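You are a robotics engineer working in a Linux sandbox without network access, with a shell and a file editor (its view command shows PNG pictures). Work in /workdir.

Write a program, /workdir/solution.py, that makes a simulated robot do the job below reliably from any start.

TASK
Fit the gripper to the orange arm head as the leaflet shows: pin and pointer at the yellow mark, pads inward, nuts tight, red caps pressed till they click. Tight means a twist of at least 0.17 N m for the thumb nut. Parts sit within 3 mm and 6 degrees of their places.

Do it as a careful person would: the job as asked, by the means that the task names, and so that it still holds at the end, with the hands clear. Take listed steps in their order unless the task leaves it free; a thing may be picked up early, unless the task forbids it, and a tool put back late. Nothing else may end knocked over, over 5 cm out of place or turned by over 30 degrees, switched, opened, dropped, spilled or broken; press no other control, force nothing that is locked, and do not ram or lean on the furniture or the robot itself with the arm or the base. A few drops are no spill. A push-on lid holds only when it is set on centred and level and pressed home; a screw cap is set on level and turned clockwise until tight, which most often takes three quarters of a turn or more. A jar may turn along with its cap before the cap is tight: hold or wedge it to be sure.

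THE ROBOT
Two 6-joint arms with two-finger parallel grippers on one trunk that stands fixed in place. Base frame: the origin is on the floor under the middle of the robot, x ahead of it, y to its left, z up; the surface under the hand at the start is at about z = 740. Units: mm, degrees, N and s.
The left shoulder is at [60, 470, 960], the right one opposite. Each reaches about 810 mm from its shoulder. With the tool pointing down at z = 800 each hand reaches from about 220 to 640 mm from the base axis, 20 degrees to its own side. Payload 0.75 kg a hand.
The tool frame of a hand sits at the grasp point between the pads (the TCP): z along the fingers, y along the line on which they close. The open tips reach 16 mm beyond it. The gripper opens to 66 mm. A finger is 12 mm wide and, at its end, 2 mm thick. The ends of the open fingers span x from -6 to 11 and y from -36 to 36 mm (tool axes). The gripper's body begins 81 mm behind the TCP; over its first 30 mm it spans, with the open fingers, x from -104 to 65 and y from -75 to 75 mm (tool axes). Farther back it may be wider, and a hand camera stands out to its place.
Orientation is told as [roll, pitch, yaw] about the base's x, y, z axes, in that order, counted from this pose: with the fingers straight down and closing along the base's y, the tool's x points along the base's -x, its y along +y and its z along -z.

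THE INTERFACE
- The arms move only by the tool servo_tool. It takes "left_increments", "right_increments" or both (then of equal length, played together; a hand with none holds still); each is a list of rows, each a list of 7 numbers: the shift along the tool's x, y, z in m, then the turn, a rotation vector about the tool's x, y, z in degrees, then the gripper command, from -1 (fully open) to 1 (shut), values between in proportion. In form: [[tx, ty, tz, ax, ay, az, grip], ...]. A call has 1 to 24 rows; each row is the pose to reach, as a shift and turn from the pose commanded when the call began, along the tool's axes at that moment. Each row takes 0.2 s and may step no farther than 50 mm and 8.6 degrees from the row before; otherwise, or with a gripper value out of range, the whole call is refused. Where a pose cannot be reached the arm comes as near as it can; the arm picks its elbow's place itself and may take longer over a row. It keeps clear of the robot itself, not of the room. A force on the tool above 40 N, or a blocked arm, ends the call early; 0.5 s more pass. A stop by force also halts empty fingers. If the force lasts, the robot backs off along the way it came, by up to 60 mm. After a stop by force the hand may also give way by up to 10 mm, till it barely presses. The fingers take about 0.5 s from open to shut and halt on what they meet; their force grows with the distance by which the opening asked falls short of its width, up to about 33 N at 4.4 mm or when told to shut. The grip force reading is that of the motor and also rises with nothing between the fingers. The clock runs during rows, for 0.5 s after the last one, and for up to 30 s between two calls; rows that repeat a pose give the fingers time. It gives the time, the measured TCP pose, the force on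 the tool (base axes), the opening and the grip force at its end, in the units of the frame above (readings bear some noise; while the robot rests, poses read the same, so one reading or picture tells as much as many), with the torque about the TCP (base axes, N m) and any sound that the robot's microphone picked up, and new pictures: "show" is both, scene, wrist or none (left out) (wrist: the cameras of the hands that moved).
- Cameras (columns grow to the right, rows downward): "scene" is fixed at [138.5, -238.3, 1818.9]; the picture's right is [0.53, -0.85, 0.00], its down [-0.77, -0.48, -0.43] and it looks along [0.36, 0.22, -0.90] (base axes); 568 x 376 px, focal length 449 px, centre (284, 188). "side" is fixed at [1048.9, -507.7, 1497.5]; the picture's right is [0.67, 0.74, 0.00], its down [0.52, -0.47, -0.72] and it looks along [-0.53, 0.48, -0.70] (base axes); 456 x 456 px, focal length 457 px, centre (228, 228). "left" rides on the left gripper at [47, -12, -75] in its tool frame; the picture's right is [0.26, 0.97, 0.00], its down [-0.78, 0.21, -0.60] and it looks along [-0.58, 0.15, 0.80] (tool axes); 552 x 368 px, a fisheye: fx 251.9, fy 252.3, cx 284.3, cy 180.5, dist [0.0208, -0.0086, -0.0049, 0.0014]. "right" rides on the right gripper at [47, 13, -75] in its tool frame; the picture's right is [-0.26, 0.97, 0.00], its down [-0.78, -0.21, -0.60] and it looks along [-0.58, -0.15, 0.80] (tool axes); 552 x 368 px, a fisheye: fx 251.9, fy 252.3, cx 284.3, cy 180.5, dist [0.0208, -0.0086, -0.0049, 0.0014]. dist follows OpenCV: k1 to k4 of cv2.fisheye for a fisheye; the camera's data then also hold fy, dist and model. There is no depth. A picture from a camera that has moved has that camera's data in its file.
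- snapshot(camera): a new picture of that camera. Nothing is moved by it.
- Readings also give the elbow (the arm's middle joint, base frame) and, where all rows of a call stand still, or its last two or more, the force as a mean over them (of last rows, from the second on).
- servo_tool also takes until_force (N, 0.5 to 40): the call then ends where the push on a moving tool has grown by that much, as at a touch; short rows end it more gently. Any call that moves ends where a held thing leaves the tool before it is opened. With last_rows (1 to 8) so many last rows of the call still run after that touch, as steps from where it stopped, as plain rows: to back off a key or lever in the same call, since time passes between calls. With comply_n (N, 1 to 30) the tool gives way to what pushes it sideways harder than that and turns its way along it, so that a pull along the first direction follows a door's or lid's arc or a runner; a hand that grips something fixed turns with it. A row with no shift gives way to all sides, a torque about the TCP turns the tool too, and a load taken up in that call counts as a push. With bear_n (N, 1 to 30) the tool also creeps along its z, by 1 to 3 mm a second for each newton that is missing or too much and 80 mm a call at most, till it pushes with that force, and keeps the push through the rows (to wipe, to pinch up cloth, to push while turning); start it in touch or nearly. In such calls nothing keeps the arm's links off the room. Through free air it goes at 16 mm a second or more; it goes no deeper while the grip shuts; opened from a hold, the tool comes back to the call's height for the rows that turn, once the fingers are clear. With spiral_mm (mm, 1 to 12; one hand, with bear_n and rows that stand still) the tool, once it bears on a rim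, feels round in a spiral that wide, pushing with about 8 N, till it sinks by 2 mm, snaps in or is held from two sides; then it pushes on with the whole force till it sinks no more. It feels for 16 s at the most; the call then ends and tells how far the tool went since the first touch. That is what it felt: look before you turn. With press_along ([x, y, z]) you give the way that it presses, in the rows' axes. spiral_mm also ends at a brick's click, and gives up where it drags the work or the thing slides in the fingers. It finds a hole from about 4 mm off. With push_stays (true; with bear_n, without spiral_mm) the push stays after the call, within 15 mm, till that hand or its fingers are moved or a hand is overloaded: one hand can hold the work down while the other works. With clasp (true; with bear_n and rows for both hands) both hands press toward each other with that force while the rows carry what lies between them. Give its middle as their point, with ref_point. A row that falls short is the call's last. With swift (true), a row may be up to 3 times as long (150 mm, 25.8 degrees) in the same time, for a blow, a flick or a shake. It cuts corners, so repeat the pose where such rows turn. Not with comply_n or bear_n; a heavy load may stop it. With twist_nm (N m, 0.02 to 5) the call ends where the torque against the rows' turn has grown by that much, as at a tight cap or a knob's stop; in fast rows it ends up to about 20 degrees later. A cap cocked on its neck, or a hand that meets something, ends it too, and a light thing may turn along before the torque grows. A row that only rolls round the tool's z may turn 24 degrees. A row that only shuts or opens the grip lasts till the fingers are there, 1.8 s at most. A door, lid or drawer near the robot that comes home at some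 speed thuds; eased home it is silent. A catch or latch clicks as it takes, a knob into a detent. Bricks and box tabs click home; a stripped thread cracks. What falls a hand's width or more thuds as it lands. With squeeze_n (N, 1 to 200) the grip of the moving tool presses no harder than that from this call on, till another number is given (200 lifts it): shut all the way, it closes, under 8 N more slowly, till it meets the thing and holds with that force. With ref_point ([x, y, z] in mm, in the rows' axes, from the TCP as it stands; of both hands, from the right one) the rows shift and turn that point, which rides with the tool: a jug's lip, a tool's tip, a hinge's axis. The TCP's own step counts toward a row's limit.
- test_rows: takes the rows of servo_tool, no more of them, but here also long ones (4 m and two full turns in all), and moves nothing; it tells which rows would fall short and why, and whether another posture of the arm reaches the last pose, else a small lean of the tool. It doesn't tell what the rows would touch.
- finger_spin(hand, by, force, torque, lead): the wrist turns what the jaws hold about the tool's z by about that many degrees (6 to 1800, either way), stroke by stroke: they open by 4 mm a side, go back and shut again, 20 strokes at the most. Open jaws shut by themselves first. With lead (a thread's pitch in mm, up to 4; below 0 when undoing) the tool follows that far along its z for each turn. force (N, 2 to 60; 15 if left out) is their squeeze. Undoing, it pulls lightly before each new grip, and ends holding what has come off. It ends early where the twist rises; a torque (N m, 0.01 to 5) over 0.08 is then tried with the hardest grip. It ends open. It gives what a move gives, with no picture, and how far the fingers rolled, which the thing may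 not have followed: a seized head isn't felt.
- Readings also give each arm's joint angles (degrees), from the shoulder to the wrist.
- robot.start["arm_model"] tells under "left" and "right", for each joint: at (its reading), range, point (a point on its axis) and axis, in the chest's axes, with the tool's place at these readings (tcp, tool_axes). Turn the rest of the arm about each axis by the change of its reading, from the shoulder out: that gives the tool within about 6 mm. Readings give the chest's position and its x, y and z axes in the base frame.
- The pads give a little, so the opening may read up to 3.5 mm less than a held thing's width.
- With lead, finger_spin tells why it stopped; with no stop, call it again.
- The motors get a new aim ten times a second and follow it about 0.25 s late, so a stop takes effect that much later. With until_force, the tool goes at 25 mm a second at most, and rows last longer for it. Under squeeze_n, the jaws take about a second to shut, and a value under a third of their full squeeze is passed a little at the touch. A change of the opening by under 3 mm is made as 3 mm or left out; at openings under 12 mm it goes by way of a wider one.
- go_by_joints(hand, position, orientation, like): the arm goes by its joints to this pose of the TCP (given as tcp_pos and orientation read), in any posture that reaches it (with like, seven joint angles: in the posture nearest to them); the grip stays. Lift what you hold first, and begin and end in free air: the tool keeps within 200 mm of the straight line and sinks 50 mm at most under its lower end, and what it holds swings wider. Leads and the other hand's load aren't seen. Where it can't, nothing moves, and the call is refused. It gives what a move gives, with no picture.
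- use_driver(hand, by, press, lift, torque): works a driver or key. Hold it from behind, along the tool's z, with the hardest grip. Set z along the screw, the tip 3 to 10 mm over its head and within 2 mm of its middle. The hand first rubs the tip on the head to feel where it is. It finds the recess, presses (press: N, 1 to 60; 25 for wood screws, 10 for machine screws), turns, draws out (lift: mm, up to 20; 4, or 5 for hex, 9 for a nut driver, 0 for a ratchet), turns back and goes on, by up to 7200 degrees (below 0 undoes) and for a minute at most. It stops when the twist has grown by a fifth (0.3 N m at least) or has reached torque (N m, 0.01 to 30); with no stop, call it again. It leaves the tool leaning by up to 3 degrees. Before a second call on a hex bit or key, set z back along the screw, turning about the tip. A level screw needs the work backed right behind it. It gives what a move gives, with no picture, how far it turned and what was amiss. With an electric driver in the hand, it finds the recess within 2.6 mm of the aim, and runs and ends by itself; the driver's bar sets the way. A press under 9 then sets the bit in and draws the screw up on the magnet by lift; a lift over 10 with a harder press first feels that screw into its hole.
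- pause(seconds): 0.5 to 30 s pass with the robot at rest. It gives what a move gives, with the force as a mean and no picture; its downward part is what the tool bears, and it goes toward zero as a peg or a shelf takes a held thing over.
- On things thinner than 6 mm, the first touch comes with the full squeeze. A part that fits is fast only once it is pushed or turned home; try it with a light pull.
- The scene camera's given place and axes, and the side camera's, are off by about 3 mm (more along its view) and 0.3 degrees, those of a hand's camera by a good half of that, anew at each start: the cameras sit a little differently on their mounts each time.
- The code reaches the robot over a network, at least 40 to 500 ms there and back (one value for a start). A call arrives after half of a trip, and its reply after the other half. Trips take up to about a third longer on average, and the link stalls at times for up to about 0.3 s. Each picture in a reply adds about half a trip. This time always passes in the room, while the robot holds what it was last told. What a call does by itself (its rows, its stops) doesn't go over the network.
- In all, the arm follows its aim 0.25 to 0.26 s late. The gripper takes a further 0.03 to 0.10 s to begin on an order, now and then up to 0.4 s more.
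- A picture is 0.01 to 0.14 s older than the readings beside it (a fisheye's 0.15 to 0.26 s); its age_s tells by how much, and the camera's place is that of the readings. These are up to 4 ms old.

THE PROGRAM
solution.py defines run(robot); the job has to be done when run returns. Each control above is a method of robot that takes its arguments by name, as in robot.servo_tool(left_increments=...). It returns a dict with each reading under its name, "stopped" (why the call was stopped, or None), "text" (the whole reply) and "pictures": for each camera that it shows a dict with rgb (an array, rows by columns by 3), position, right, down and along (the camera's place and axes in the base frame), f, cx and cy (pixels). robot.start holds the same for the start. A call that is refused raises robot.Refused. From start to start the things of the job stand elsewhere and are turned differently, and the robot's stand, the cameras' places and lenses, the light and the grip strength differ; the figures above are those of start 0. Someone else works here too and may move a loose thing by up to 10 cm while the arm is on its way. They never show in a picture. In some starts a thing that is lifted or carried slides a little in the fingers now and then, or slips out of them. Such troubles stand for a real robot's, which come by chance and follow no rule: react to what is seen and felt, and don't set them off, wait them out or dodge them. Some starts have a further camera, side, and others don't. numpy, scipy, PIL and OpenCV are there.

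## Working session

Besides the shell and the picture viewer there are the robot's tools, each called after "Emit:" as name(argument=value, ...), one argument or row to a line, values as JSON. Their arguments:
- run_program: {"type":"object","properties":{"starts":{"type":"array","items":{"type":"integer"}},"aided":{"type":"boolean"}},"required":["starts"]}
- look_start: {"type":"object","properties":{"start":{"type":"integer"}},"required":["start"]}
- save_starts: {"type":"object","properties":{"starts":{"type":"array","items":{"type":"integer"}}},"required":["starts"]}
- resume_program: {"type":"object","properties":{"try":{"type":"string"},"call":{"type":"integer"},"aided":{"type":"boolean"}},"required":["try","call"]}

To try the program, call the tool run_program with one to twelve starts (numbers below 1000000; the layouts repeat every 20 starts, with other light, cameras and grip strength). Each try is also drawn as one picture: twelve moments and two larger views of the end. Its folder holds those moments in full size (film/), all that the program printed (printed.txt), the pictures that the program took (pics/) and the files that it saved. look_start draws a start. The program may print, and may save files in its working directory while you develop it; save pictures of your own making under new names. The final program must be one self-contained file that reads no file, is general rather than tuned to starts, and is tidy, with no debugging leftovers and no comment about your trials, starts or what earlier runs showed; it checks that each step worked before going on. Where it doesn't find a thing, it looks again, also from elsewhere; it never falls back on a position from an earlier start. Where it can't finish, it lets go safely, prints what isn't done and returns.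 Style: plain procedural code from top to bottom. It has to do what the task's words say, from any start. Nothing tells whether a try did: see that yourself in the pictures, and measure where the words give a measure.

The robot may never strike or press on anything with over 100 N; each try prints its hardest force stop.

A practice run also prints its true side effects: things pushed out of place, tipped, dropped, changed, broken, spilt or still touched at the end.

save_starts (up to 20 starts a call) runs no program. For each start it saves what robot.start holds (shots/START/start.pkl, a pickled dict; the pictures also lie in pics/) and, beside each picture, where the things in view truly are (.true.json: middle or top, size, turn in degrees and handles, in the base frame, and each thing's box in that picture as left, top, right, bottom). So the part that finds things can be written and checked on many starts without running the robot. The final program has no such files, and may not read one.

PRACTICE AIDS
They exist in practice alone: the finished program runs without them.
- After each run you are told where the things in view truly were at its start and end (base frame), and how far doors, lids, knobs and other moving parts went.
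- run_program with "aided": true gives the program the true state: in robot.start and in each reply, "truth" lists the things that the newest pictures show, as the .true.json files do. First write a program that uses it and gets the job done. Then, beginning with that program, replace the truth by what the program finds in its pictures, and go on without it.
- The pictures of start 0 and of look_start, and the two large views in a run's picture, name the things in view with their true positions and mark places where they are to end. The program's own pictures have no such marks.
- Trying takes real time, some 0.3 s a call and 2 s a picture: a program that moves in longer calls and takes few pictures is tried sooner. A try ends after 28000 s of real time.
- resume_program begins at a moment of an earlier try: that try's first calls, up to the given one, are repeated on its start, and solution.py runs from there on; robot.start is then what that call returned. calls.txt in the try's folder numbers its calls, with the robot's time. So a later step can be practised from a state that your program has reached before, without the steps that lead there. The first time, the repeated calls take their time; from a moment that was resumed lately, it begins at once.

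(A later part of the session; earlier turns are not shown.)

```bash
cd /workdir && cat src/d_motion.py
```

```text
# ---------------------------------------------------------------- what is known

world = {}  # the robot, its last readings, the head's pose, and the things on the table and on the head
arms = {}  # for each hand: its last command, its calibration, how its joints trail, and what it holds


def ask(control, **arguments):
    reply = getattr(world["robot"], control)(**arguments)
    if "left_tcp_pos" in reply:
        world["reading"] = reply
    for sound in re.findall("snap|click|pop", str(reply.get("heard", ""))):
        world["clicked"] = sound != "pop"
    return reply


def reading(hand, name):
    return np.array(world["reading"][f"{hand}_{name}"], float)


def read_pose(hand):
    T = pose(reading(hand, "tcp_pos"))
    T[:3, :3] = Rotation.from_euler("xyz", reading(hand, "orientation"), degrees=True).as_matrix()
    return T @ DOWN


def read_joints(hand):
    """The joint readings, sharpened with the finer reading of the tool's pose."""
    q = np.delete(reading(hand, "joint angles"), 2)
    J = jacobian(hand, q)
    return q + np.linalg.solve(J.T @ J + 0.5 * np.eye(6), J.T @ difference(read_pose(hand), forward(hand, q)))


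def joints(hand):
    return read_joints(hand) + arms[hand]["offsets"]


def tool(hand):
    return forward(hand, joints(hand))


def head_model():
    """The head with the parts fitted so far, in its own frame."""
    return HEAD + [s for kind, seat in world["fitted"] for s in placed(MODELS[kind], seat)]


def head_solids():
    return [] if world["head"] is None else placed(head_model(), world["head"])


def obstacles(*but):
    parts = [part for part in world["loose"] if not any(part is other for other in but)]
    return head_solids() + [dict(s, margin=3) for part in parts for s in solids_of(part["kind"], part["pose"])] + [ROBOT_STAND]


def look(camera):
    """A new view from the scene camera or from a hand's camera."""
    picture = ask("snapshot", camera=camera)["pictures"][camera]
    table = table_colour(picture["rgb"])
    if table is not None:
        world["greens"].setdefault(camera, []).append(table)
    greens = world["greens"].get(camera, [np.array([117.0, 150, 122])])
    view = make_view(picture, camera_pose(picture), np.median(greens, 0))
    if camera in HANDS:
        view.update(joints=read_joints(camera), tool=tool(camera), pose=tool(camera) @ arms[camera]["mount"],
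                    jaws=jaw_solids(reading(camera, "grip_width")))
    return view


# ---------------------------------------------------------------- keeping clear

def filled(corners, spacing):
    """Points along a closed outline."""
    return np.concatenate([np.linspace(a, b, int(norm(b - a) / spacing) + 1, endpoint=False)
                           for a, b in zip(corners, np.roll(corners, -1, 0))])


def box_points(x0, x1, y0, y1, z0, z1, spacing=14):
    axes = [np.linspace(a, b, int((b - a) / spacing) + 2) for a, b in ((x0, x1), (y0, y1), (z0, z1))]
    grid = np.stack(np.meshgrid(*axes), -1).reshape(-1, 3)
    return grid[((grid == grid.min(0)) | (grid == grid.max(0))).any(1)]


JAW_POINTS = np.concatenate([filled(jaw_corners([np.interp(-z, -JAW[:, 0], column) for column in JAW.T], 0, 1), 4 - z / 12)
                             for z in (15.5, 12, 8, 4, 0, -4, -9, -14, -20, -26, -32, -38, -46, -52, -58, -68, -80)])
PALM_POINTS = np.concatenate([box_points(-24, 24, -75, 75, -111, -81), box_points(38, 66, -25, 25, -96, -70, 10),
                              box_points(-105, -55, -28, 28, -145, -100), box_points(-34, 34, -34, 34, -235, -125, 40)])
HAND_CORNERS = np.array([[0.6, 0, 15.5, 1], [9.9, 0, 15.5, 1], [68, 0, -67, 1], [-109, 0, -95, 1]])  # lowest when it leans


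def hand_points(openings, load=None):
    """Points on the hand at one or more openings and on what it holds, in the tool frame, and the room that each should keep."""
    jaw = np.concatenate([JAW_POINTS + [0, opening / 2, 0] for opening in np.atleast_1d(openings)])
    points = np.concatenate([jaw, jaw * [1, -1, 1], PALM_POINTS])
    room = 0.06 * np.maximum(norm(points[:, [0, 2]] - TIP[[0, 2], 3], axis=1) - 40, 0)
    outline = carried(load["pose"], OUTLINES[load["kind"]]) if load else np.zeros((0, 3))
    return np.r_[points, outline], np.r_[room, np.zeros(len(outline))]


def clearance(T, shape, solids):
    """The least room left between the hand's shape at this pose and the table, the walls or the solids."""
    points, room = carried(T, shape[0]), shape[1]
    near = within(solids, points.min(0) - 30, points.max(0) + 30)
    walls = [np.maximum(on_map(grid, points), points[:, 2] - top) - 4 for top, grid in world["walls"]]
    return (np.minimum.reduce([distances(near, points), points[:, 2] - TABLE_Z, *walls]) - room).min()


def strain(hand, T):
    """How awkward this tool pose, or each of a stack of poses, is for the arm; infinite where it is out of reach."""
    stretch, q = norm(wrist_reach(hand, T), axis=-1), backward(hand, T)
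    roll, bend, spin = q.T[3:]
    fine = (210 < stretch) & (stretch < 599) & ((JOINT_LOW < q) & (q < JOINT_HIGH)).all(-1) & (bend > 16) & (abs(roll) < 125)
    cost = (np.maximum(stretch - 560, 0) / 26) ** 2 + (np.maximum(40 - bend, 0) / 16) ** 2 + (roll / 90) ** 2 + (spin / 200) ** 2
    return np.where(fine, cost, np.inf)


def within_reach(hand, T, stretch=600.5):
    """The pose, drawn in towards the shoulder where it lies too far out."""
    d = wrist_reach(hand, T)
    share = min(np.sqrt(max(stretch ** 2 - d[2] ** 2, 0)) / np.hypot(d[0], d[1]), 1)
    return pose((share - 1) * d * [1, 1, 0]) @ T


def straight(hand, start, goal, step):
    """Joint angles along the straight way from one tool pose to another."""
    way = difference(goal @ TIP, start @ TIP)
    count = int(max(norm(way[:3]) / step, norm(way[3:]) * 4 / step)) + 1
    poses = [pose((start @ TIP)[:3, 3] + share * way[:3], share * way[3:]) @ pose(turn=twist(start)[3:]) @ inv(TIP)
             for share in np.arange(1, count + 1) / count]
    return [backward(hand, within_reach(hand, T)) for T in poses]


def swing(hand, start, end, step):
    """Joint angles along the even way from one posture to another."""
    poses = [forward(hand, q) for q in np.linspace(start, end, 9)]
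    ways = np.array([difference(b, a) for a, b in zip(poses, poses[1:])])
    count = int(max(8 * norm(ways[:, :3], axis=1).max(), 40 * norm(ways[:, 3:], axis=1).max(), 5 * abs(end - start).max()) / step) + 1
    return list(np.linspace(start, end, count + 1)[1:])


def route(hand, goal):
    """A way to the goal that keeps clear of everything: up, across and down again, no higher than it has to."""
    arm, start, solids = arms[hand], tool(hand), obstacles()
    shape, step = hand_points(reading(hand, "grip_width"), arm["load"]), 24 if arm["load"] else 34
    ends = np.array([start[:3, 3], goal[:3, 3]])
    least = min(clearance(T, shape, solids) for T in (start, goal))
    best = (-np.inf, None)
    for level in range(int(ends[:, 2].min()), 1180, 30):
        up, over = (within_reach(hand, raised(T, max(level - T[2, 3], 0))) for T in (start, goal))
        path = straight(hand, start, up, step * 0.6)
        path += swing(hand, path[-1], backward(hand, over), step) + straight(hand, over, goal, step * 0.6)
        path, spare = list(np.clip(path, JOINT_LOW - 2, JOINT_HIGH + 2)), np.inf
        for q in [q for a, b in zip([path[0]] + path, path) for q in ((a + b) / 2, b)]:
            T = forward(hand, q)
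            wanted = min(22, least - 1 + 0.35 * norm(ends[:, :2] - T[:2, 3], axis=1).min())
            spare = min(spare, clearance(T, shape, solids) - wanted)
            if spare < best[0]:
                break
        if spare >= 0:
            return path
        best = max(best, (spare, path), key=lambda option: option[0])
    if best[0] < -6:
        raise Trouble(f"the {hand} hand has no clear way")
    return best[1]


# ---------------------------------------------------------------- moving
# Each joint sags under its load and, by friction, stops short of its command; the commands allow for both. Rows count
# from the commanded pose, which is not told, so it is reckoned anew after each free move.

WEIGHT = dict(plate=0.25, body=1.3)  # as a share of an arm link's
SHOULDER_LIFT = 36.5  # the torque that the shoulder lifts with ease; at 5 per cent more it stalls
STIFFNESS = np.array([2.4, 3.5, 2.4, 0.5, 0.5, 0.5])  # N m for a degree


def gravity(hand, q, kind):
    """The torque on each joint from the arm's weight and from a part of this kind in the hand, in link weights times mm per degree."""
    points = np.array([F[:3, 3] for F in links(hand, q)])
    masses = ((1, (points[1] + points[2]) / 2, 2), (1, (points[2] + points[3]) / 2, 3), (1.2, (3 * points[5] + points[6]) / 4, 6),
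              (WEIGHT.get(kind, 0), points[6], 6))
    return -sum(mass * jacobian(hand, q, point)[2] * (np.arange(6) < count) for mass, point, count in masses)


def overload(hand, T, kind):
    """By how many per cent a part of this kind at this tool pose loads the shoulder beyond what it lifts with ease."""
    return max(100 * (gravity(hand, backward(hand, T), kind)[1] / SHOULDER_LIFT - 1), 0)


def trail(hand, q):
    """For each joint in this posture: how far it sags beyond its command, and how far friction holds it back."""
    load = arms[hand]["load"]
    lever = gravity(hand, q, load and load["kind"])
    return lever * [0, 0.066, 0.07, 0.4, 0.3, 0], abs(lever) * [0, 0.028, 0.012, 0, 0, 0] + [0.31, 0.17, 0.34, 0.05, 0.08, 0.18]


def send(hand, poses, **options):
    """Command these poses of the tool, one for each row. Gives the last reply."""
    arm, steps = arms[hand], []
    for T in poses:
        last = steps[-1] if steps else arm["sent"]
        way = twist(inv(last) @ T)
        count = int(max(norm(way[:3]) / 48, norm(way[3:]) / 8.3)) + 1
        steps += [last @ pose(way[:3] * i / count, way[3:] * i / count) for i in range(1, count + 1)]
    for first in range(0, len(steps), 24):
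        batch = steps[first:first + 24]
        rows = [[*(twist(inv(arm["sent"]) @ T) * [1e-3, 1e-3, 1e-3, 1, 1, 1]).tolist(), 1 - arm["opening"] / 33] for T in batch]
        reply = ask("servo_tool", **{f"{hand}_increments": rows}, **options)
        arm["sent"] = batch[-1]
        if reply["stopped"]:
            arm["sent"] = read_pose(hand)
            break
        if "out of reach" in reply["text"]:
            arm["sent"] = forward(hand, read_joints(hand) - trail(hand, joints(hand))[0])
            return dict(reply, stopped="out of reach")
    return reply


def follow(hand, path, free=True, push=0.0, **options):
    """Take the joints along this path, which is free if it ends in free air, with a downward push (N) for all or each row."""
    arm, here, way, commands = arms[hand], joints(hand), np.zeros(6), []
    for q, force in zip(path, np.broadcast_to(push, len(path))):
        moves = abs(q - here) > 0.025
        way, here = np.where(moves, np.sign(q - here), way), np.where(moves, q, here)
        sag, friction = trail(hand, q)
        torques = -force * np.degrees(jacobian(hand, q, (forward(hand, q) @ TIP)[:3, 3])[2]) / 1000
        commands.append(q - arm["offsets"] - sag + way * friction + torques / STIFFNESS)
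    reply = send(hand, [forward(hand, q) for q in commands], **options)
    if free and not reply["stopped"]:
        miss = joints(hand) - path[-1]
        chance = np.clip(miss, -0.5, 0.5) * [0.2, 0.2, 0.2, 0.5, 0.5, 0.5] * abs(way) + np.clip(miss, -friction, friction) * (way == 0)
        arm["sent"] = forward(hand, commands[-1] + miss - chance)
    return reply


def glide(hand, goal, step=8.0, **options):
    return follow(hand, straight(hand, tool(hand), goal, step), **options)


def travel(hand, goal):
    for other in HANDS:
        if other != hand and norm(goal[:3, 3] - rest_pose(hand)[:3, 3]) > 1:
            park(other)
    reply = follow(hand, route(hand, goal))
    if reply["stopped"]:
        raise Trouble(f"the {hand} arm was stopped: {reply['stopped']}")


def settle(hand, goal, point=TIP, within=0.8, tries=4):
    """Bring a point of the tool to where it lies at the goal; its height matters least. Gives the miss that is left."""
    weight = np.array([1, 1, 0.3, 1, 1, 1])
    for attempt in range(tries + 1):
        q = joints(hand)
        now = forward(hand, q) @ point
        miss = difference(goal @ point, now) * weight
        if attempt == tries or max(norm(miss[:3]), norm(miss[3:])) < within:
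            return norm(miss[:3])
        J = jacobian(hand, q, now[:3, 3]) * weight[:, None]
        step = np.linalg.solve(J.T @ J + 0.1 * np.eye(6), J.T @ miss)
        follow(hand, [q + step / 2, q + step])


def grip(hand, opening, rows=3, **options):
    """Open or shut the fingers while the arm rests."""
    arms[hand]["opening"] = float(np.clip(opening, 0, 66))
    return send(hand, [arms[hand]["sent"]] * rows, **options)


def vantages(hand, kind, T, distance, solids):
    """Tool poses from which this hand's camera sees a part at this pose well, best first and well apart."""
    middle, outline = middle_of(kind, T), carried(T, OUTLINES[kind]) + [0, 0, 1]
    heading, shape, options, chosen = np.degrees(np.arctan2(*(middle - shoulder(hand))[1::-1])), hand_points(66), [], []
    for yaw, lean, more in itertools.product(range(-75, 76, 25), (-30, -10, 10, 25, 40, 55), (0, 30, 70)):
        stand = tool_at(middle, heading + yaw, lean) @ pose((0.25 * (distance + more), 0, -distance - more))
        if np.isfinite(strain(hand, stand)) and clearance(stand, shape, solids) > 15:
            eye = (stand @ arms[hand]["mount"])[:3, 3]
            hidden = (cast(solids, eye, outline - eye)[0] < 1).mean()
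            options.append((0.4 * strain(hand, stand) + 8 * hidden + more / 40 + (lean / 50) ** 2, stand, eye))
    for _, stand, eye in sorted(options, key=lambda option: option[0]):
        if all(norm(eye - other) > 90 for _, other in chosen):
            chosen.append((stand, eye))
    return [stand for stand, _ in chosen]


def look_from(hand, stand):
    travel(hand, stand)
    grip(hand, 66, 2)
    return look(hand)


def rest_pose(hand):
    return tool_at((100, 225 * SIDE[hand], 1030), -80 * SIDE[hand])


def take_over(hand):
    """Go to the rest pose by the joints; from then on the commanded pose is known."""
    T = rest_pose(hand)
    ask("go_by_joints", hand=hand, position=T[:3, 3].tolist(),
        orientation=Rotation.from_matrix((T @ DOWN)[:3, :3]).as_euler("xyz", degrees=True).tolist())
    arms[hand]["sent"] = T


def park(hand):
    if norm(tool(hand)[:3, 3] - rest_pose(hand)[:3, 3]) > 60:
        travel(hand, rest_pose(hand))
        take_over(hand)


# ---------------------------------------------------------------- calibration
# The joints stand some degrees from where they are read. Pictures of the flange tell by how much.

def refine_calibration():
    """Fit the head's pose, the joints' offsets and the cameras' mounts to all sightings of the head."""
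    def unpack(x):
        own = {hand: (y[:6], arms[hand]["given mount"] @ pose(y[6:9], y[9:])) for hand, y in zip(HANDS, x[4:].reshape(2, 12))}
        return upright(*x[:4]), own

    def misses(x):
        head, own = unpack(x)
        seen = [weight @ twist(inv(head) @ forward(hand, q + own[hand][0]) @ own[hand][1] @ T)
                for hand, q, T, weight in world["sightings"]]
        return np.r_[np.concatenate(seen), (x - world["first guess"]) / spread]

    spread = np.r_[7, 7, 1, 0.4, np.tile([1, 1, 1, 4, 4, 4, 1.2, 1.2, 1.2, 0.2, 0.2, 0.2], 2)]
    world["calibration"] = least_squares(misses, world["calibration"], loss="soft_l1", f_scale=2, x_scale=spread, max_nfev=12).x
    world["head"], own = unpack(world["calibration"])
    for hand in HANDS:
        arms[hand]["offsets"], arms[hand]["mount"] = own[hand]


def sight_head(hand, view, rough):
    """Measure the head in this view and add that to the calibration. Tells whether it was seen well."""
    model, T = head_model(), world["head"]
    axis = pose(view["pose"][:3, 3]) @ pose(turn=twist(view["tool"])[3:])
    turns = (-6, -3, 0, 3, 6) if rough else (0,)
    T = max((match_colours(view, model, axis @ pose(turn=(0, 0, turn)) @ inv(axis) @ T, 54 if rough else 24, ground=None)
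             for turn in turns), key=lambda match: match[0])[1]
    starts = [T @ pose(turn=(0, 0, turn)) for turn in (0, -3, 3)] + [world["head"]]
    T = max((fit_edges(view, model, T, (10, 10, 10, 4, 4, 4), (8, 6, 4, 3, 2, 1.5)) for T in starts), key=lambda fit: fit[0])[1]
    found, T, information = fit_edges(view, model, T, (10, 10, 10, 4, 4, 4), (2, 1.5, 1, 1))
    if found < 0.6:
        return False
    doubt = 4 * inv(information + 1e-4 * np.eye(6)) + np.diag([0.25, 0.25, 0.25, 0.05, 0.05, 0.05]) ** 2
    world["sightings"].append((hand, view["joints"], inv(view["pose"]) @ T, np.linalg.cholesky(inv(doubt)).T))
    refine_calibration()
    return True


def calibrate(hand):
    """Look at the flange from several postures that differ as much as possible."""
    centre, solids, shape = world["head"][:3, 3], obstacles(), hand_points(66)
    heading = np.degrees(np.arctan2(*(centre - shoulder(hand))[1::-1]))
    stands = [(yaw, lean, back) for yaw in (0, -35, 35, -65, 65) for lean in (25, 10, 35, -10) for back in (125, 85)]
    poses = [tool_at(centre, heading + yaw, lean) @ pose((-22, 0, -back)) for yaw, lean, back in stands]
    poses = [within_reach(hand, T, 585) for T in poses if norm(within_reach(hand, T, 585)[:3, 3] - T[:3, 3]) < 50]
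    poses = [T for T in poses if strain(hand, T) < 4.5 and clearance(T, shape, solids) > 22]
    tried, good = [], 0
    while good < 5 and len(tried) < min(len(poses), 12):
        aim = max(poses, key=lambda T: min(norm(backward(hand, T) - q) for q in tried)) if good else poses[len(tried)]
        tried.append(backward(hand, aim))
        good += sight_head(hand, look_from(hand, within_reach(hand, raised(aim, 0 if good else 20))), rough=good < 2)
    if good < 3:
        raise Trouble(f"the {hand} hand's camera does not see the flange well")
```

```bash
cd /workdir && cat src/e_plan.py
```

```text
# ---------------------------------------------------------------- keeping track of the loose parts
# A loose part has a kind, a pose, and the ground that it rests on (None: it is stuck in its seat).

# The steps of the leaflet: each part and its seat on the head.
STEPS = [("pin", upright(0, -PIN_Y, -14.5)), ("ring", upright(0, 0, -13.5)), ("plate", upright(0, 0, 0, -90)),
         ("body", upright(0, 0, 12, -90)), ("washer", upright(0, -STUD_Y, 20)), ("washer", upright(0, STUD_Y, 20)),
         ("nut", upright(0, -STUD_Y, 29)), ("nut", upright(0, STUD_Y, 29)),
         ("finger", upright(POST_X, 0, 59.5, -90)), ("finger", upright(-POST_X, 0, 59.5, 90)),
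         ("cap", upright(POST_X, 0, 71.7)), ("cap", upright(-POST_X, 0, 71.7))]


def kinds_left():
    return [kind for kind, _ in STEPS[len(world["fitted"]):]]


def known(kind):
    return [part for part in world["loose"] if part["kind"] == kind]


def missing(kind):
    return kinds_left().count(kind) - len(known(kind))


def overlap(a, b):
    return distances(solids_of(b["kind"], b["pose"]), middle_of(a["kind"], a["pose"])[None] * [1, 1, 0])[0] < 8


def note_parts(view):
    """Bring the list of loose parts up to date with this view."""
    head, eye, kinds = head_solids(), view["pose"][:3, 3], sorted(set(kinds_left()))
    area = (world["walls"][0][1] > 6) & (world["table"] > 4) & (np.hypot(MAP_X - eye[0], MAP_Y - eye[1]) < 450)
    parts = find_parts(view, kinds, head, area)
    for kind in world["fallen"].intersection(kinds):
        parts += find_fallen(view, kind, obstacles(*known(kind)), area)
    for part in world["loose"]:
        kind, T, ground = part["kind"], part["pose"], part["ground"]
        if not ground or norm(T[:3, 3] - eye) > 420 or share_shown(view, kind, T, obstacles(part)) < 0.7:
            parts.append(dict(part, fresh=not ground))
        elif match_colours(view, model_of(kind, T), T, 12, head, ground)[0] > 0.45:
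            parts.append(dict(part, fresh=True, sure=0.8 * part["sure"]))
    world["loose"] = kept = []
    for part in sorted(parts, key=lambda part: -part["sure"]):
        if missing(part["kind"]) and part["sure"] > 0.25 and not any(overlap(part, p) or overlap(p, part) for p in kept):
            kept.append(part)


def overview(hand, variant):
    """Views of the table on this hand's side, from places that differ with the variant."""
    y, yaw = ((250, 0), (130, -25), (370, 15), (60, -50))[variant % 4]
    views = []
    for x, lean in ((260, 0), (390, 0), (500, 5)):
        T = within_reach(hand, tool_at((x - 15 * (variant % 3), y * SIDE[hand], 985), yaw * SIDE[hand], lean), 590)
        if np.isfinite(strain(hand, T)):
            views.append(look_from(hand, T))
    return views


def search(kind, count, rounds):
    """Look over the table, from ever new places, till so many parts of this kind are known."""
    for attempt in range(rounds):
        if len(known(kind)) >= count:
            return
        if attempt == 2:
            world["fallen"].add(kind)
        world["searches"] += 1
        for view in overview(HANDS[world["searches"] % 2], world["searches"] // 2):
            note_parts(view)


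def recover(hand, kind):
    """Look for a part that has dropped: below the hand, then round the head, then all over the table."""
    world["fallen"].add(kind)
    below = upright(*(tool(hand) @ TIP)[:2, 3], TABLE_Z)
    places = [world["head"]] if distances(head_solids(), below[None, :3, 3])[0] < 0 else [below, world["head"]]
    for place in places:
        for stand in vantages(hand, kind, place, 130, obstacles())[:3]:
            if missing(kind):
                note_parts(look_from(hand, stand))
    search(kind, kinds_left().count(kind), 4)


# ---------------------------------------------------------------- choosing a hand and a grip
# The flange lies at the edge of the arms' reach, so the tool mostly has to lean. A part that no hand can both take and
# fit is first set down in a better place, and one that has fallen over is stood up by the same means.

# Where the fingertips go on each part: x, y, the height from above and from below, the tool's turns, the part's width,
# and the least and the most that the tool may lean against the part's upright.
HOLDS = {"pin": [(0, 0, 15.3, 9.7, (0,), 12, -90, 90)], "ring": [(0, 0, 14.8, 9.2, (0,), 28, -90, 90)],
         "plate": [(0, 0, 2, 2, (0, 180), 50, -54, 54)],
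         "body": [(0, 0, 20, 20, (90, 270), 40, -54, 54),
                  (29, 0, 1.5, 1.5, (0,), 32, -54, -12), (29, 0, 1.5, 1.5, (180,), 32, 24, 54),
                  (-29, 0, 1.5, 1.5, (180,), 32, -54, -12), (-29, 0, 1.5, 1.5, (0,), 32, 24, 54)],
         "washer": [(0, 0, 1.5, 1.5, (0,), 22, -54, 54)], "nut": [(0, 0, 11, 22, (0,), 24, -174, 180)],
         "finger": [(0, -19.6, 33, 33, (90, 270), 24, -174, 180), (0, -21.6, 35, 45, (0, 180), 12.7, -90, 90)],
         "cap": [(0, 0, 6, 13, (0,), 18, -174, 180)]}
MOST_LEAN = dict.fromkeys(MODELS, 55) | dict(finger=91, cap=91)  # a cap behind its finger is only reached from the side

# How far above its seat each part first meets what takes it.
DEPTH = dict(pin=14.5, ring=13.5, plate=37, body=25, washer=17, nut=8, finger=21, cap=9.5)
HOVER = 7.0
FIRST_TURN = 40  # a nut is turned this far before the fingers first let go of it


def grasps(kind):
    """All ways to hold a part, each with the tool's pose in the part's frame."""
    ways = []
    for x, y, low, high, yaws, width, least, most in HOLDS[kind]:
        for yaw, lean in itertools.product(yaws, range(least, most + 1, 6)):
            height = np.interp(abs(lean), (0, 50, 130, 180), (low, low + 3.8, high - 3.8, high))
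            beyond = 4 * np.sign(lean) * (55 < abs(lean) < 125)
            ways.append(dict(tool=upright(x, y, height, yaw) @ tool_at((beyond, 0, 0), 0, lean), width=width, lean=lean,
                             effort=abs(x) / 10))
    return ways


def symmetries(kind):
    """The turns about its own axes that leave a part as it is."""
    turns = [pose(turn=(0, 0, turn)) for turn in (range(0, 360, 5) if kind in ROUND else (0,))]
    flip = pose(2 * MIDDLES[kind], (0, 180, 0))
    return np.array(turns + [T @ flip for T in turns if kind in REVERSIBLE])


GRASPS, SYMMETRIES = ({kind: table(kind) for kind in MODELS} for table in (grasps, symmetries))


def gap(grasp, ground):
    """How far the fingers open round a part that rests on this ground, or in its seat."""
    return min(grasp["width"] + (16 if ground == "table" else 11 if ground else 7 if grasp["lean"] < 55 else -1), 66)


def stands_at(hand, kind, place, ways):
    """For each of these grasps: the tool poses that hold a part at this place, and how awkward each is for the arm."""
    T = place["pose"]
    stands = (T @ SYMMETRIES[kind]) @ np.array([grasp["tool"] for grasp in ways])[:, None]
    lean = np.degrees(np.arctan2(-stands[..., 2, 0], -stands[..., 2, 2]))
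    fine = (abs(stands[..., 2, 1]) < 0.07) & (abs(lean) < MOST_LEAN[kind])
    fine[fine] = (stands[fine][:, 2] @ HAND_CORNERS.T).min(1) > TABLE_Z
    if place["ground"]:
        onward, weight, blind = pose((0, 0, 40)), 0.5, 0
    else:
        onward = T @ pose((0, 0, DEPTH[kind] + HOVER), (0, 0, -FIRST_TURN * (kind == "nut"))) @ inv(T)
        weight, blind = 1, (np.minimum(lean[fine], 0) / 20) ** 2
    costs = np.full(fine.shape, np.inf)
    costs[fine] = weight * (strain(hand, stands[fine]) + strain(hand, onward @ stands[fine])) + (lean[fine] / 45) ** 2 + blind
    return stands, costs


def best_stand(hand, kind, place, grasp, solids):
    """The cost of holding a part at this place with this grasp, clear of the solids, and the tool's best pose for that."""
    (stands,), (costs,) = stands_at(hand, kind, place, [grasp])
    shape, best = hand_points([gap(grasp, place["ground"]), grasp["width"] - 3]), (np.inf, None)
    for i in np.argsort(costs):
        if costs[i] >= best[0] - 0.05:
            break
        room = clearance(raised(stands[i], 6), shape, solids)
        cost = costs[i] + (max(6 - room, 0) / 2) ** 2 + overload(hand, stands[i], kind) ** 2 * (0.15 if place["ground"] else 0.6)
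        if cost < best[0] and room > 0.2 and clearance(stands[i], shape, solids) > 0.2:
            best = (cost, stands[i])
    return best


def free_places(kind, rests, solids):
    """Places near the table's middle, and for a cap on the flange, where this part would rest clear of the others."""
    cells = map_points(np.ones(MAP_X.shape, bool), TABLE_Z)
    room = np.minimum.reduce([distances(solids, cells).reshape(MAP_X.shape), world["walls"][0][1] - 10, world["table"] + 4])
    poses = [spun(kind, resting(kind, rest, np.array([0, 0, TABLE_Z])), turn)
             for rest in rests for turn in ((0,) if spins_freely(kind, rest) else range(0, 360, 30))]
    spots = np.array([(x, y, 0) for x in range(270, 560, 15) for y in range(-400, 401, 15)], float)
    spare = np.array([on_map(room, (spots[:, None] + carried(T, OUTLINES[kind])).reshape(-1, 3)).reshape(len(spots), -1).min(1) for T in poses])
    rank, chosen, places = np.hypot(spots[:, 0] - 330, spots[:, 1]) - 2 * np.minimum(spare.max(0), 45), [], []
    for i in np.argsort(rank):
        if len(chosen) < 12 and spare[:, i].max() > 12 and all(norm(spots[i] - other) > 60 for other in chosen):
            chosen.append(spots[i])
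            places += [dict(pose=pose(spots[i]) @ T, ground="table") for T, left in zip(poses, spare[:, i]) if left > 12]
    if kind == "cap":
        flange = [world["head"] @ upright(a * x, b * y, 0) for a, b in itertools.product((1, -1), (1, -1)) for x, y in ((49, 44), (40, 52))]
        places += [dict(pose=T, ground="grey") for T in flange if distances(solids, T[None, :3, 3] + [0, 0, 5])[0] > 4]
    return places


def plan(part, seat):
    """The first move of the cheapest chain of moves that takes this part to its seat; its cost is infinite if there is none.

    The chain runs through a graph of places and of ways to hold the part. Its links are checked for room when first used.
    """
    kind, solids = part["kind"], obstacles(part)
    rests = [np.eye(4)] + (FALLEN[kind] if part["pose"][2, 2] < 0.9 else [])
    places = [part, dict(pose=world["head"] @ seat, ground=None)] + free_places(kind, rests, solids)
    ways, count, stands = list(itertools.product(HANDS, GRASPS[kind])), len(places), {}
    extra = np.add.outer([2 + world["detours"] + (place["pose"][2, 2] < 0.9) for place in places], [g["effort"] for _, g in ways])
    extra[0] += [sum(2 * np.exp(-((grasp["lean"] - lean) / 10) ** 2) for used, lean in world["tried"] if used == hand) for hand, grasp in ways]
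    costs = extra + [np.concatenate([stands_at(hand, kind, place, GRASPS[kind])[1].min(1) for hand in HANDS]) for place in places]
    rows, columns = np.nonzero(np.isfinite(costs))
    graph = csr_matrix((costs[rows, columns], (rows, count + columns)), (count + len(ways),) * 2)
    while True:
        totals, following = dijkstra(graph, directed=False, indices=1, return_predecessors=True)
        if not np.isfinite(totals[0]):
            return dict(cost=np.inf, hand=HANDS[int(part["pose"][1, 3] < 0)])
        chain = [0]
        while chain[-1] != 1:
            chain.append(following[chain[-1]])
        fresh = [(place, way - count) for place, way in map(sorted, zip(chain, chain[1:])) if (place, way - count) not in stands]
        if not fresh:
            way, target = chain[1] - count, chain[2]
            return dict(cost=totals[0], hand=ways[way][0], grasp=ways[way][1], start=stands[0, way], end=stands[target, way],
                        ground=places[target]["ground"])
        for place, way in fresh:
            cost, stands[place, way] = best_stand(ways[way][0], kind, places[place], ways[way][1], solids)
            graph[place, count + way] = cost + extra[place, way]
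```

```bash
cd /workdir && sed -n 1,290p src/f_job.py
```

```text
# ---------------------------------------------------------------- measuring close by

def measure_head(view, seat, others=()):
    """The head's pose as this view shows it, surest near this seat."""
    head = world["head"]
    return fit_edges(view, head_model(), head, (2, 2, 1.5, 0.4, 0.4, 0.5), (6, 4, 3, 2, 1.5, 1), others, head @ seat)[1]


def locate(view, kind, near, heights=(0,)):
    """Look for a part at about this pose on the head, or at one of these heights straight above it.

    Gives how well it shows, its pose on the head, and the head's pose.
    """
    model, options = model_of(kind, near), []
    head = measure_head(view, near, solids_of(kind, world["head"] @ near))
    solids, spread = placed(head_model(), head), (0.25, 0.25, 3) if len(heights) > 1 else (2, 2, 0.2)
    for height in heights:
        found, T, _ = fit_edges(view, model, head @ raised(near, height), (*spread, 0.3, 0.3, 1), (5, 3, 2, 1.5, 1), solids)
        colours = match_colours(view, model, T, 0.5, solids, ground=None)[0]
        score = found * min(colours / 0.55, 1) * (1 if height == heights[0] else 0.9)
        options.append((score, inv(head) @ T, head))
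    return max(options, key=lambda option: option[0])


def inspect(hand, kind, seat, heights):
    """Look at a seat from where the hand is and, till the part shows clearly there, from other places. Gives as locate."""
    best = locate(look(hand), kind, seat, heights)
    if best[0] < 0.68:
        for stand in vantages(hand, kind, world["head"] @ seat, 50 + SIZES[kind], obstacles())[:3]:
            best = max(best, locate(look_from(hand, stand), kind, seat, heights), key=lambda option: option[0])
            if best[0] >= 0.68:
                break
    return best


def measure_loose(view, part):
    """Measure a loose part from close by; on the head, against the head. Gives a score, its pose, and its pose in this view."""
    if part["ground"] == "table":
        score, T = measure_part(view, part["kind"], part["pose"], obstacles(part))
        return score, T, T
    score, T, head = locate(view, part["kind"], inv(world["head"]) @ part["pose"])
    return score, world["head"] @ T, head @ T


def holding(hand):
    load = arms[hand]["load"]
    return load is not None and abs(reading(hand, "grip_width") - load["width"] + 1) < 4.5


def measure_load(hand, view):
    """Measure where the held part sits between the fingers. It counts as having slid only where that fits clearly better."""
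    load = arms[hand]["load"]
    if not holding(hand):
        raise Trouble(f"the {load['kind']} is not between the fingers")
    model, T, tip = MODELS[load["kind"]], view["tool"] @ load["pose"], view["tool"] @ TIP
    best = fit_edges(view, model, T, (1, 1, 1, 0.2, 0.2, 0.3), (4, 3, 2, 1.5, 1, 1), pivot=tip)[:2]
    slides = [(0, 0, 0), (0, 4, 0), (0, 8, 0), (0, -4, 0), (-4, 0, 0), (4, 0, 0), (4, 4, 0), (0, 0, 10), (0, 0, -10)]
    fits = [fit_edges(view, model, tip @ pose((x, 0, z), (0, turn, 0)) @ inv(tip) @ T, (3, 1, 3, 1, 6, 1), (5, 3, 2, 1.5, 1), pivot=tip)[:2]
            for x, z, turn in slides]
    slid = max(fits, key=lambda fit: fit[0])
    found, T = slid if slid[0] > best[0] + 0.14 else best
    load["pose"] = inv(view["tool"]) @ T
    return found


# ---------------------------------------------------------------- taking a part and setting it down

def examine(hand, part):
    """Look at a part that may have fallen over from several sides, to tell how it rests."""
    kind, solids = part["kind"], obstacles(part)
    views = [look_from(hand, stand) for stand in vantages(hand, kind, part["pose"], 50, solids)[:3]]
    if views:
        score, T = tell_rest(views[::-1], kind, middle_of(kind, part["pose"]), solids, part["ground"])
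        if score > 0.55:
            part["pose"] = T


def choose(kind, seat):
    """The part of this kind that is easiest to fit, freshly seen from close by, and its next move."""
    for part in world["loose"]:
        part["fresh"] = False
    for attempt in range(7):
        search(kind, 1, 8)
        if not known(kind):
            break
        options = [(part, plan(part, seat)) for part in known(kind)]
        part, move = min(options, key=lambda option: option[1]["cost"] - 1.5 * option[0]["fresh"] - 5 * option[0]["sure"])
        hand = move["hand"]
        stands = vantages(hand, kind, part["pose"], 75 + 0.7 * SIZES[kind], obstacles(part))
        near = part["fresh"] and norm(tool(hand)[:3, 3] - part["pose"][:3, 3]) < 250
        if stands and part["ground"] == "table" and not near:
            note_parts(look_from(hand, stands[attempt // 2 % len(stands)]))
            continue
        if kind in world["fallen"] and kind in FALLEN and part["ground"]:
            examine(hand, part)
            move = plan(part, seat)
        if np.isfinite(move["cost"]):
            return part, move
        part["sure"] -= 0.2
        raise Trouble(f"no hand can take and fit the {kind}")
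    raise Trouble(f"the {kind} was not found")


def standoff(stand, shape, solids):
    """How far from its grip the open hand waits: above it or, where it comes from the side, behind it."""
    if stand[2, 2] > -0.55:
        return np.array([0, 0, 8]) - 28 * stand[:3, 2]
    return np.array([0, 0, next((z for z in (26, 40, 54) if clearance(raised(stand, z - 4), shape, solids) > 6), 66)])


def take(part, move):
    """Measure the part from close by, grip it and lift it."""
    hand, grasp, kind = move["hand"], move["grasp"], part["kind"]
    part["pose"], opening = move["start"] @ inv(grasp["tool"]), max(gap(grasp, part["ground"]), grasp["width"] + 4)
    away = standoff(move["start"], hand_points(max(opening, 32)), obstacles(part))
    grip(hand, max(opening, 32), 1)
    travel(hand, within_reach(hand, pose(away) @ move["start"]))
    settle(hand, within_reach(hand, pose(away) @ move["start"]), within=2, tries=2)
    score, found, T = measure_loose(look(hand), part)
    if score < 0.55 or norm(middle_of(kind, T) - middle_of(kind, part["pose"])) > 14 or abs(difference(T, part["pose"])[5]) > 15:
        part["sure"] -= 0.3
        raise Trouble(f"the {kind} is not where it was seen")
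    part["pose"], stand, back = found, T @ grasp["tool"], away / norm(away)
    settle(hand, within_reach(hand, pose(away - 4 * back) @ stand), within=1, tries=3)
    grip(hand, opening, 1)
    glide(hand, stand, 4, free=False)
    if (tool(hand) - stand)[:3, 3] @ back < 7:
        settle(hand, stand, within=1.1, tries=3)
    if (tool(hand) - stand)[:3, 3] @ back > 4:
        glide(hand, pose(away) @ stand)
        raise Trouble(f"the fingers did not get round the {kind}")
    grip(hand, 0, 4)
    held = inv(tool(hand)) @ T
    held[1, 3] = inv(grasp["tool"])[1, 3] + OFF_CENTRE
    arms[hand]["load"] = dict(grasp, kind=kind, pose=pose(held[:3, 3], twist(inv(grasp["tool"]))[3:]))
    if not holding(hand):
        let_go(hand, part["ground"])
        world["fallen"].add(kind)
        raise Trouble(f"the fingers missed the {kind}")
    world["loose"] = [other for other in world["loose"] if other is not part]
    lift(hand, 30 if part["ground"] else DEPTH[kind] + 12)
    measure_load(hand, look(hand))


def lift(hand, height):
    """Lift what the hand has gripped. A heavy part on the table is first drawn nearer, till the shoulder can lift it."""
    load, solids, start = arms[hand]["load"], obstacles(), tool(hand)
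    shape, inward = hand_points(load["width"], load), -wrist_reach(hand, start) * [1, 1, 0] / norm(wrist_reach(hand, start)[:2])
    if overload(hand, start, load["kind"]) > 2.5:
        ways = [[raised(pose(carried(pose(turn=(0, 0, turn)), way * inward)) @ start, 4) for way in range(0, 81, 10)] for turn in range(-60, 61, 15)]
        clear = [T for way in ways for T in itertools.takewhile(lambda T: clearance(T, shape, solids) > 2, way)]
        glide(hand, min(clear, key=lambda T: overload(hand, T, load["kind"]) + norm((T - start)[:3, 3]) / 20, default=start), 5)
    glide(hand, raised(tool(hand), height), 6)
    if (tool(hand) - start)[2, 3] < 8:
        let_down(hand)
        raise Trouble(f"the {load['kind']} does not come up")


def height_above(hand, place):
    return (tool(hand) @ arms[hand]["load"]["pose"] - place)[2, 3]


def lower(hand, place, height, push=None):
    """Take the held part to this height above its place, and push down there. Gives the height that it has got to.

    The arm only moves up or down. The wrist, which has the least friction, makes up for what the part is off to the side.
    Without a push, the move is taken to end in free air.
    """
    start, level = tool(hand), [0, 1, 5]
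    held = start @ arms[hand]["load"]["pose"]
    miss, J = difference(raised(place, height), held), jacobian(hand, joints(hand), held[:3, 3])[:, 3:]
    trim = 0.7 * np.linalg.solve(J[level].T @ J[level] + 0.4 * np.eye(3), J[level].T @ miss[level])
    path = [q + np.r_[0, 0, 0, trim] for q in straight(hand, start, raised(start, miss[2] - J[2] @ trim), 2.0)]
    forces = list(np.linspace(0, push, 4 + int(push / 4))) if push else []
    follow(hand, path + path[-1:] * len(forces), push is None, [0] * len(path) + forces)
    if not holding(hand):
        raise Trouble(f"the {arms[hand]['load']['kind']} has left the fingers")
    return height_above(hand, place)


def let_go(hand, ground=None):
    """Open the fingers a little and draw them back."""
    load = arms[hand]["load"]
    grip(hand, max(gap(load, ground), load["width"] + 2.5), 3)
    arms[hand]["load"] = None
    glide(hand, raised(tool(hand) @ pose((0, 0, -40)), 8), 6)


def let_down(hand):
    """Lower the held part till it rests on whatever lies below, let go of it, and look for it anew."""
    load, solids, start = arms[hand]["load"], obstacles(), tool(hand)
    shape = hand_points(load["width"], load)
    depth = next(depth for depth in itertools.count(0, 2) if clearance(raised(start, -depth), shape, solids) < 1)
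    glide(hand, raised(start, -depth), 6, free=False)
    let_go(hand, "table")
    recover(hand, load["kind"])


def set_down(hand, place, ground):
    """Set the held part down at this pose, on the table or on the flange, and see that it stays so."""
    load = arms[hand]["load"]
    travel(hand, raised(place, 20) @ inv(load["pose"]))
    measure_load(hand, look(hand))
    settle(hand, raised(place, 14) @ inv(load["pose"]), load["pose"], 1.5, 2)
    lower(hand, place, 6)
    if lower(hand, place, -1, 1.5) > 6:
        lower(hand, place, 40, 0)
        raise Trouble(f"something is in the way of the {load['kind']}")
    let_go(hand, ground)
    part = dict(kind=load["kind"], pose=place, ground=ground, sure=0.75)
    score, found, _ = measure_loose(look(hand), part)
    world["loose"].append(dict(part, pose=found) if score > 0.55 else part)
    if score <= 0.55:
        world["fallen"].add(load["kind"])


def put_aside(hand):
    """Set the held part down on a free spot, upright if it can be, or else where it is."""
    load, solids = arms[hand]["load"], obstacles()
    kind, grasp = load["kind"], dict(load, tool=inv(load["pose"]))
    for rests, height in itertools.product(([np.eye(4)], FALLEN.get(kind, [])), (0, 2.5, 5)):
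        options = [(*best_stand(hand, kind, dict(place, pose=raised(place["pose"], height)), grasp, solids), place["ground"])
                   for place in free_places(kind, rests, solids)]
        cost, stand, ground = min(options, key=lambda option: option[0], default=(np.inf, None, None))
        if np.isfinite(cost) and holding(hand):
            try:
                return set_down(hand, raised(stand @ load["pose"], -height), ground)
            except Trouble as trouble:
                print(f"Trying elsewhere: {trouble}")
    let_down(hand)


# ---------------------------------------------------------------- fitting a part

def sight_seat(hand, seat):
    """Measure the held part and the head in one picture. Gives the seat's pose."""
    load, view = arms[hand]["load"], look(hand)
    measure_load(hand, view)
    held = view["tool"] @ load["pose"]
    place = measure_head(view, seat, placed(MODELS[load["kind"]], held)) @ seat
    if load["kind"] in ROUND:
        load["pose"] = load["pose"] @ pose(turn=(0, 0, yaw_of(inv(held) @ place)))
    return place


def align(hand, seat):
    """Hold the part just above its seat, by sight. Gives the seat's pose as seen from there."""
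    load = arms[hand]["load"]
    place, height = world["head"] @ seat, DEPTH[load["kind"]] + HOVER
    for _ in range(4):
        stand = place @ inv(load["pose"])
        if norm(wrist_reach(hand, raised(stand, height))) > 603 or clearance(stand, hand_points(load["width"] - 2), head_solids()) < -2.5:
            raise Trouble(f"the {load['kind']} cannot be fitted as it is held")
        if off_centre(hand, place) > 8:
            travel(hand, raised(stand, height + 8))
        settle(hand, raised(stand, height), load["pose"], 1.8, 3)
        place = sight_seat(hand, seat)
        miss = twist(inv(raised(place, height)) @ tool(hand) @ load["pose"])
        if norm(miss[:2]) < 4 and norm(miss[3:]) < 2:
            settle(hand, raised(place, height - 1) @ inv(load["pose"]), load["pose"], 1.6, 2)
            return place
    raise Trouble(f"the {load['kind']} does not come to rest over its seat")


def off_centre(hand, place):
    return norm((tool(hand) @ arms[hand]["load"]["pose"] - place)[:2, 3])


def enter(hand, place):
    """Lower the held part onto its seat and push lightly. Tells whether it has gone in; a nut, whether its thread has taken."""
    kind = arms[hand]["load"]["kind"]
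    depth = DEPTH[kind]
    for _ in range(3):
        lower(hand, place, min(height_above(hand, place) - 0.5, depth + 3))
        if off_centre(hand, place) < 1 or height_above(hand, place) < depth + 2:
            break
    height = lower(hand, place, depth - 2, 2.5)
    if kind == "nut":
        return off_centre(hand, place) < 1.7 and start_thread(hand, place)
    if height > depth - 4.5:
        height = lower(hand, place, height - 1.5, 4)
    return height < depth - 4 and off_centre(hand, place) < 3.5


def slide_home(hand, place):
    """Take a part that has gone in down to its seat, pushing a little harder where it sticks. Tells whether it got there."""
    height, push = height_above(hand, place), 2
    while height > 1.5 and push < 9 and off_centre(hand, place) < 4.5:
        before, height = height, lower(hand, place, max(height - 9, -1), push)
        push += 2 * (before - height < 1.5)
```

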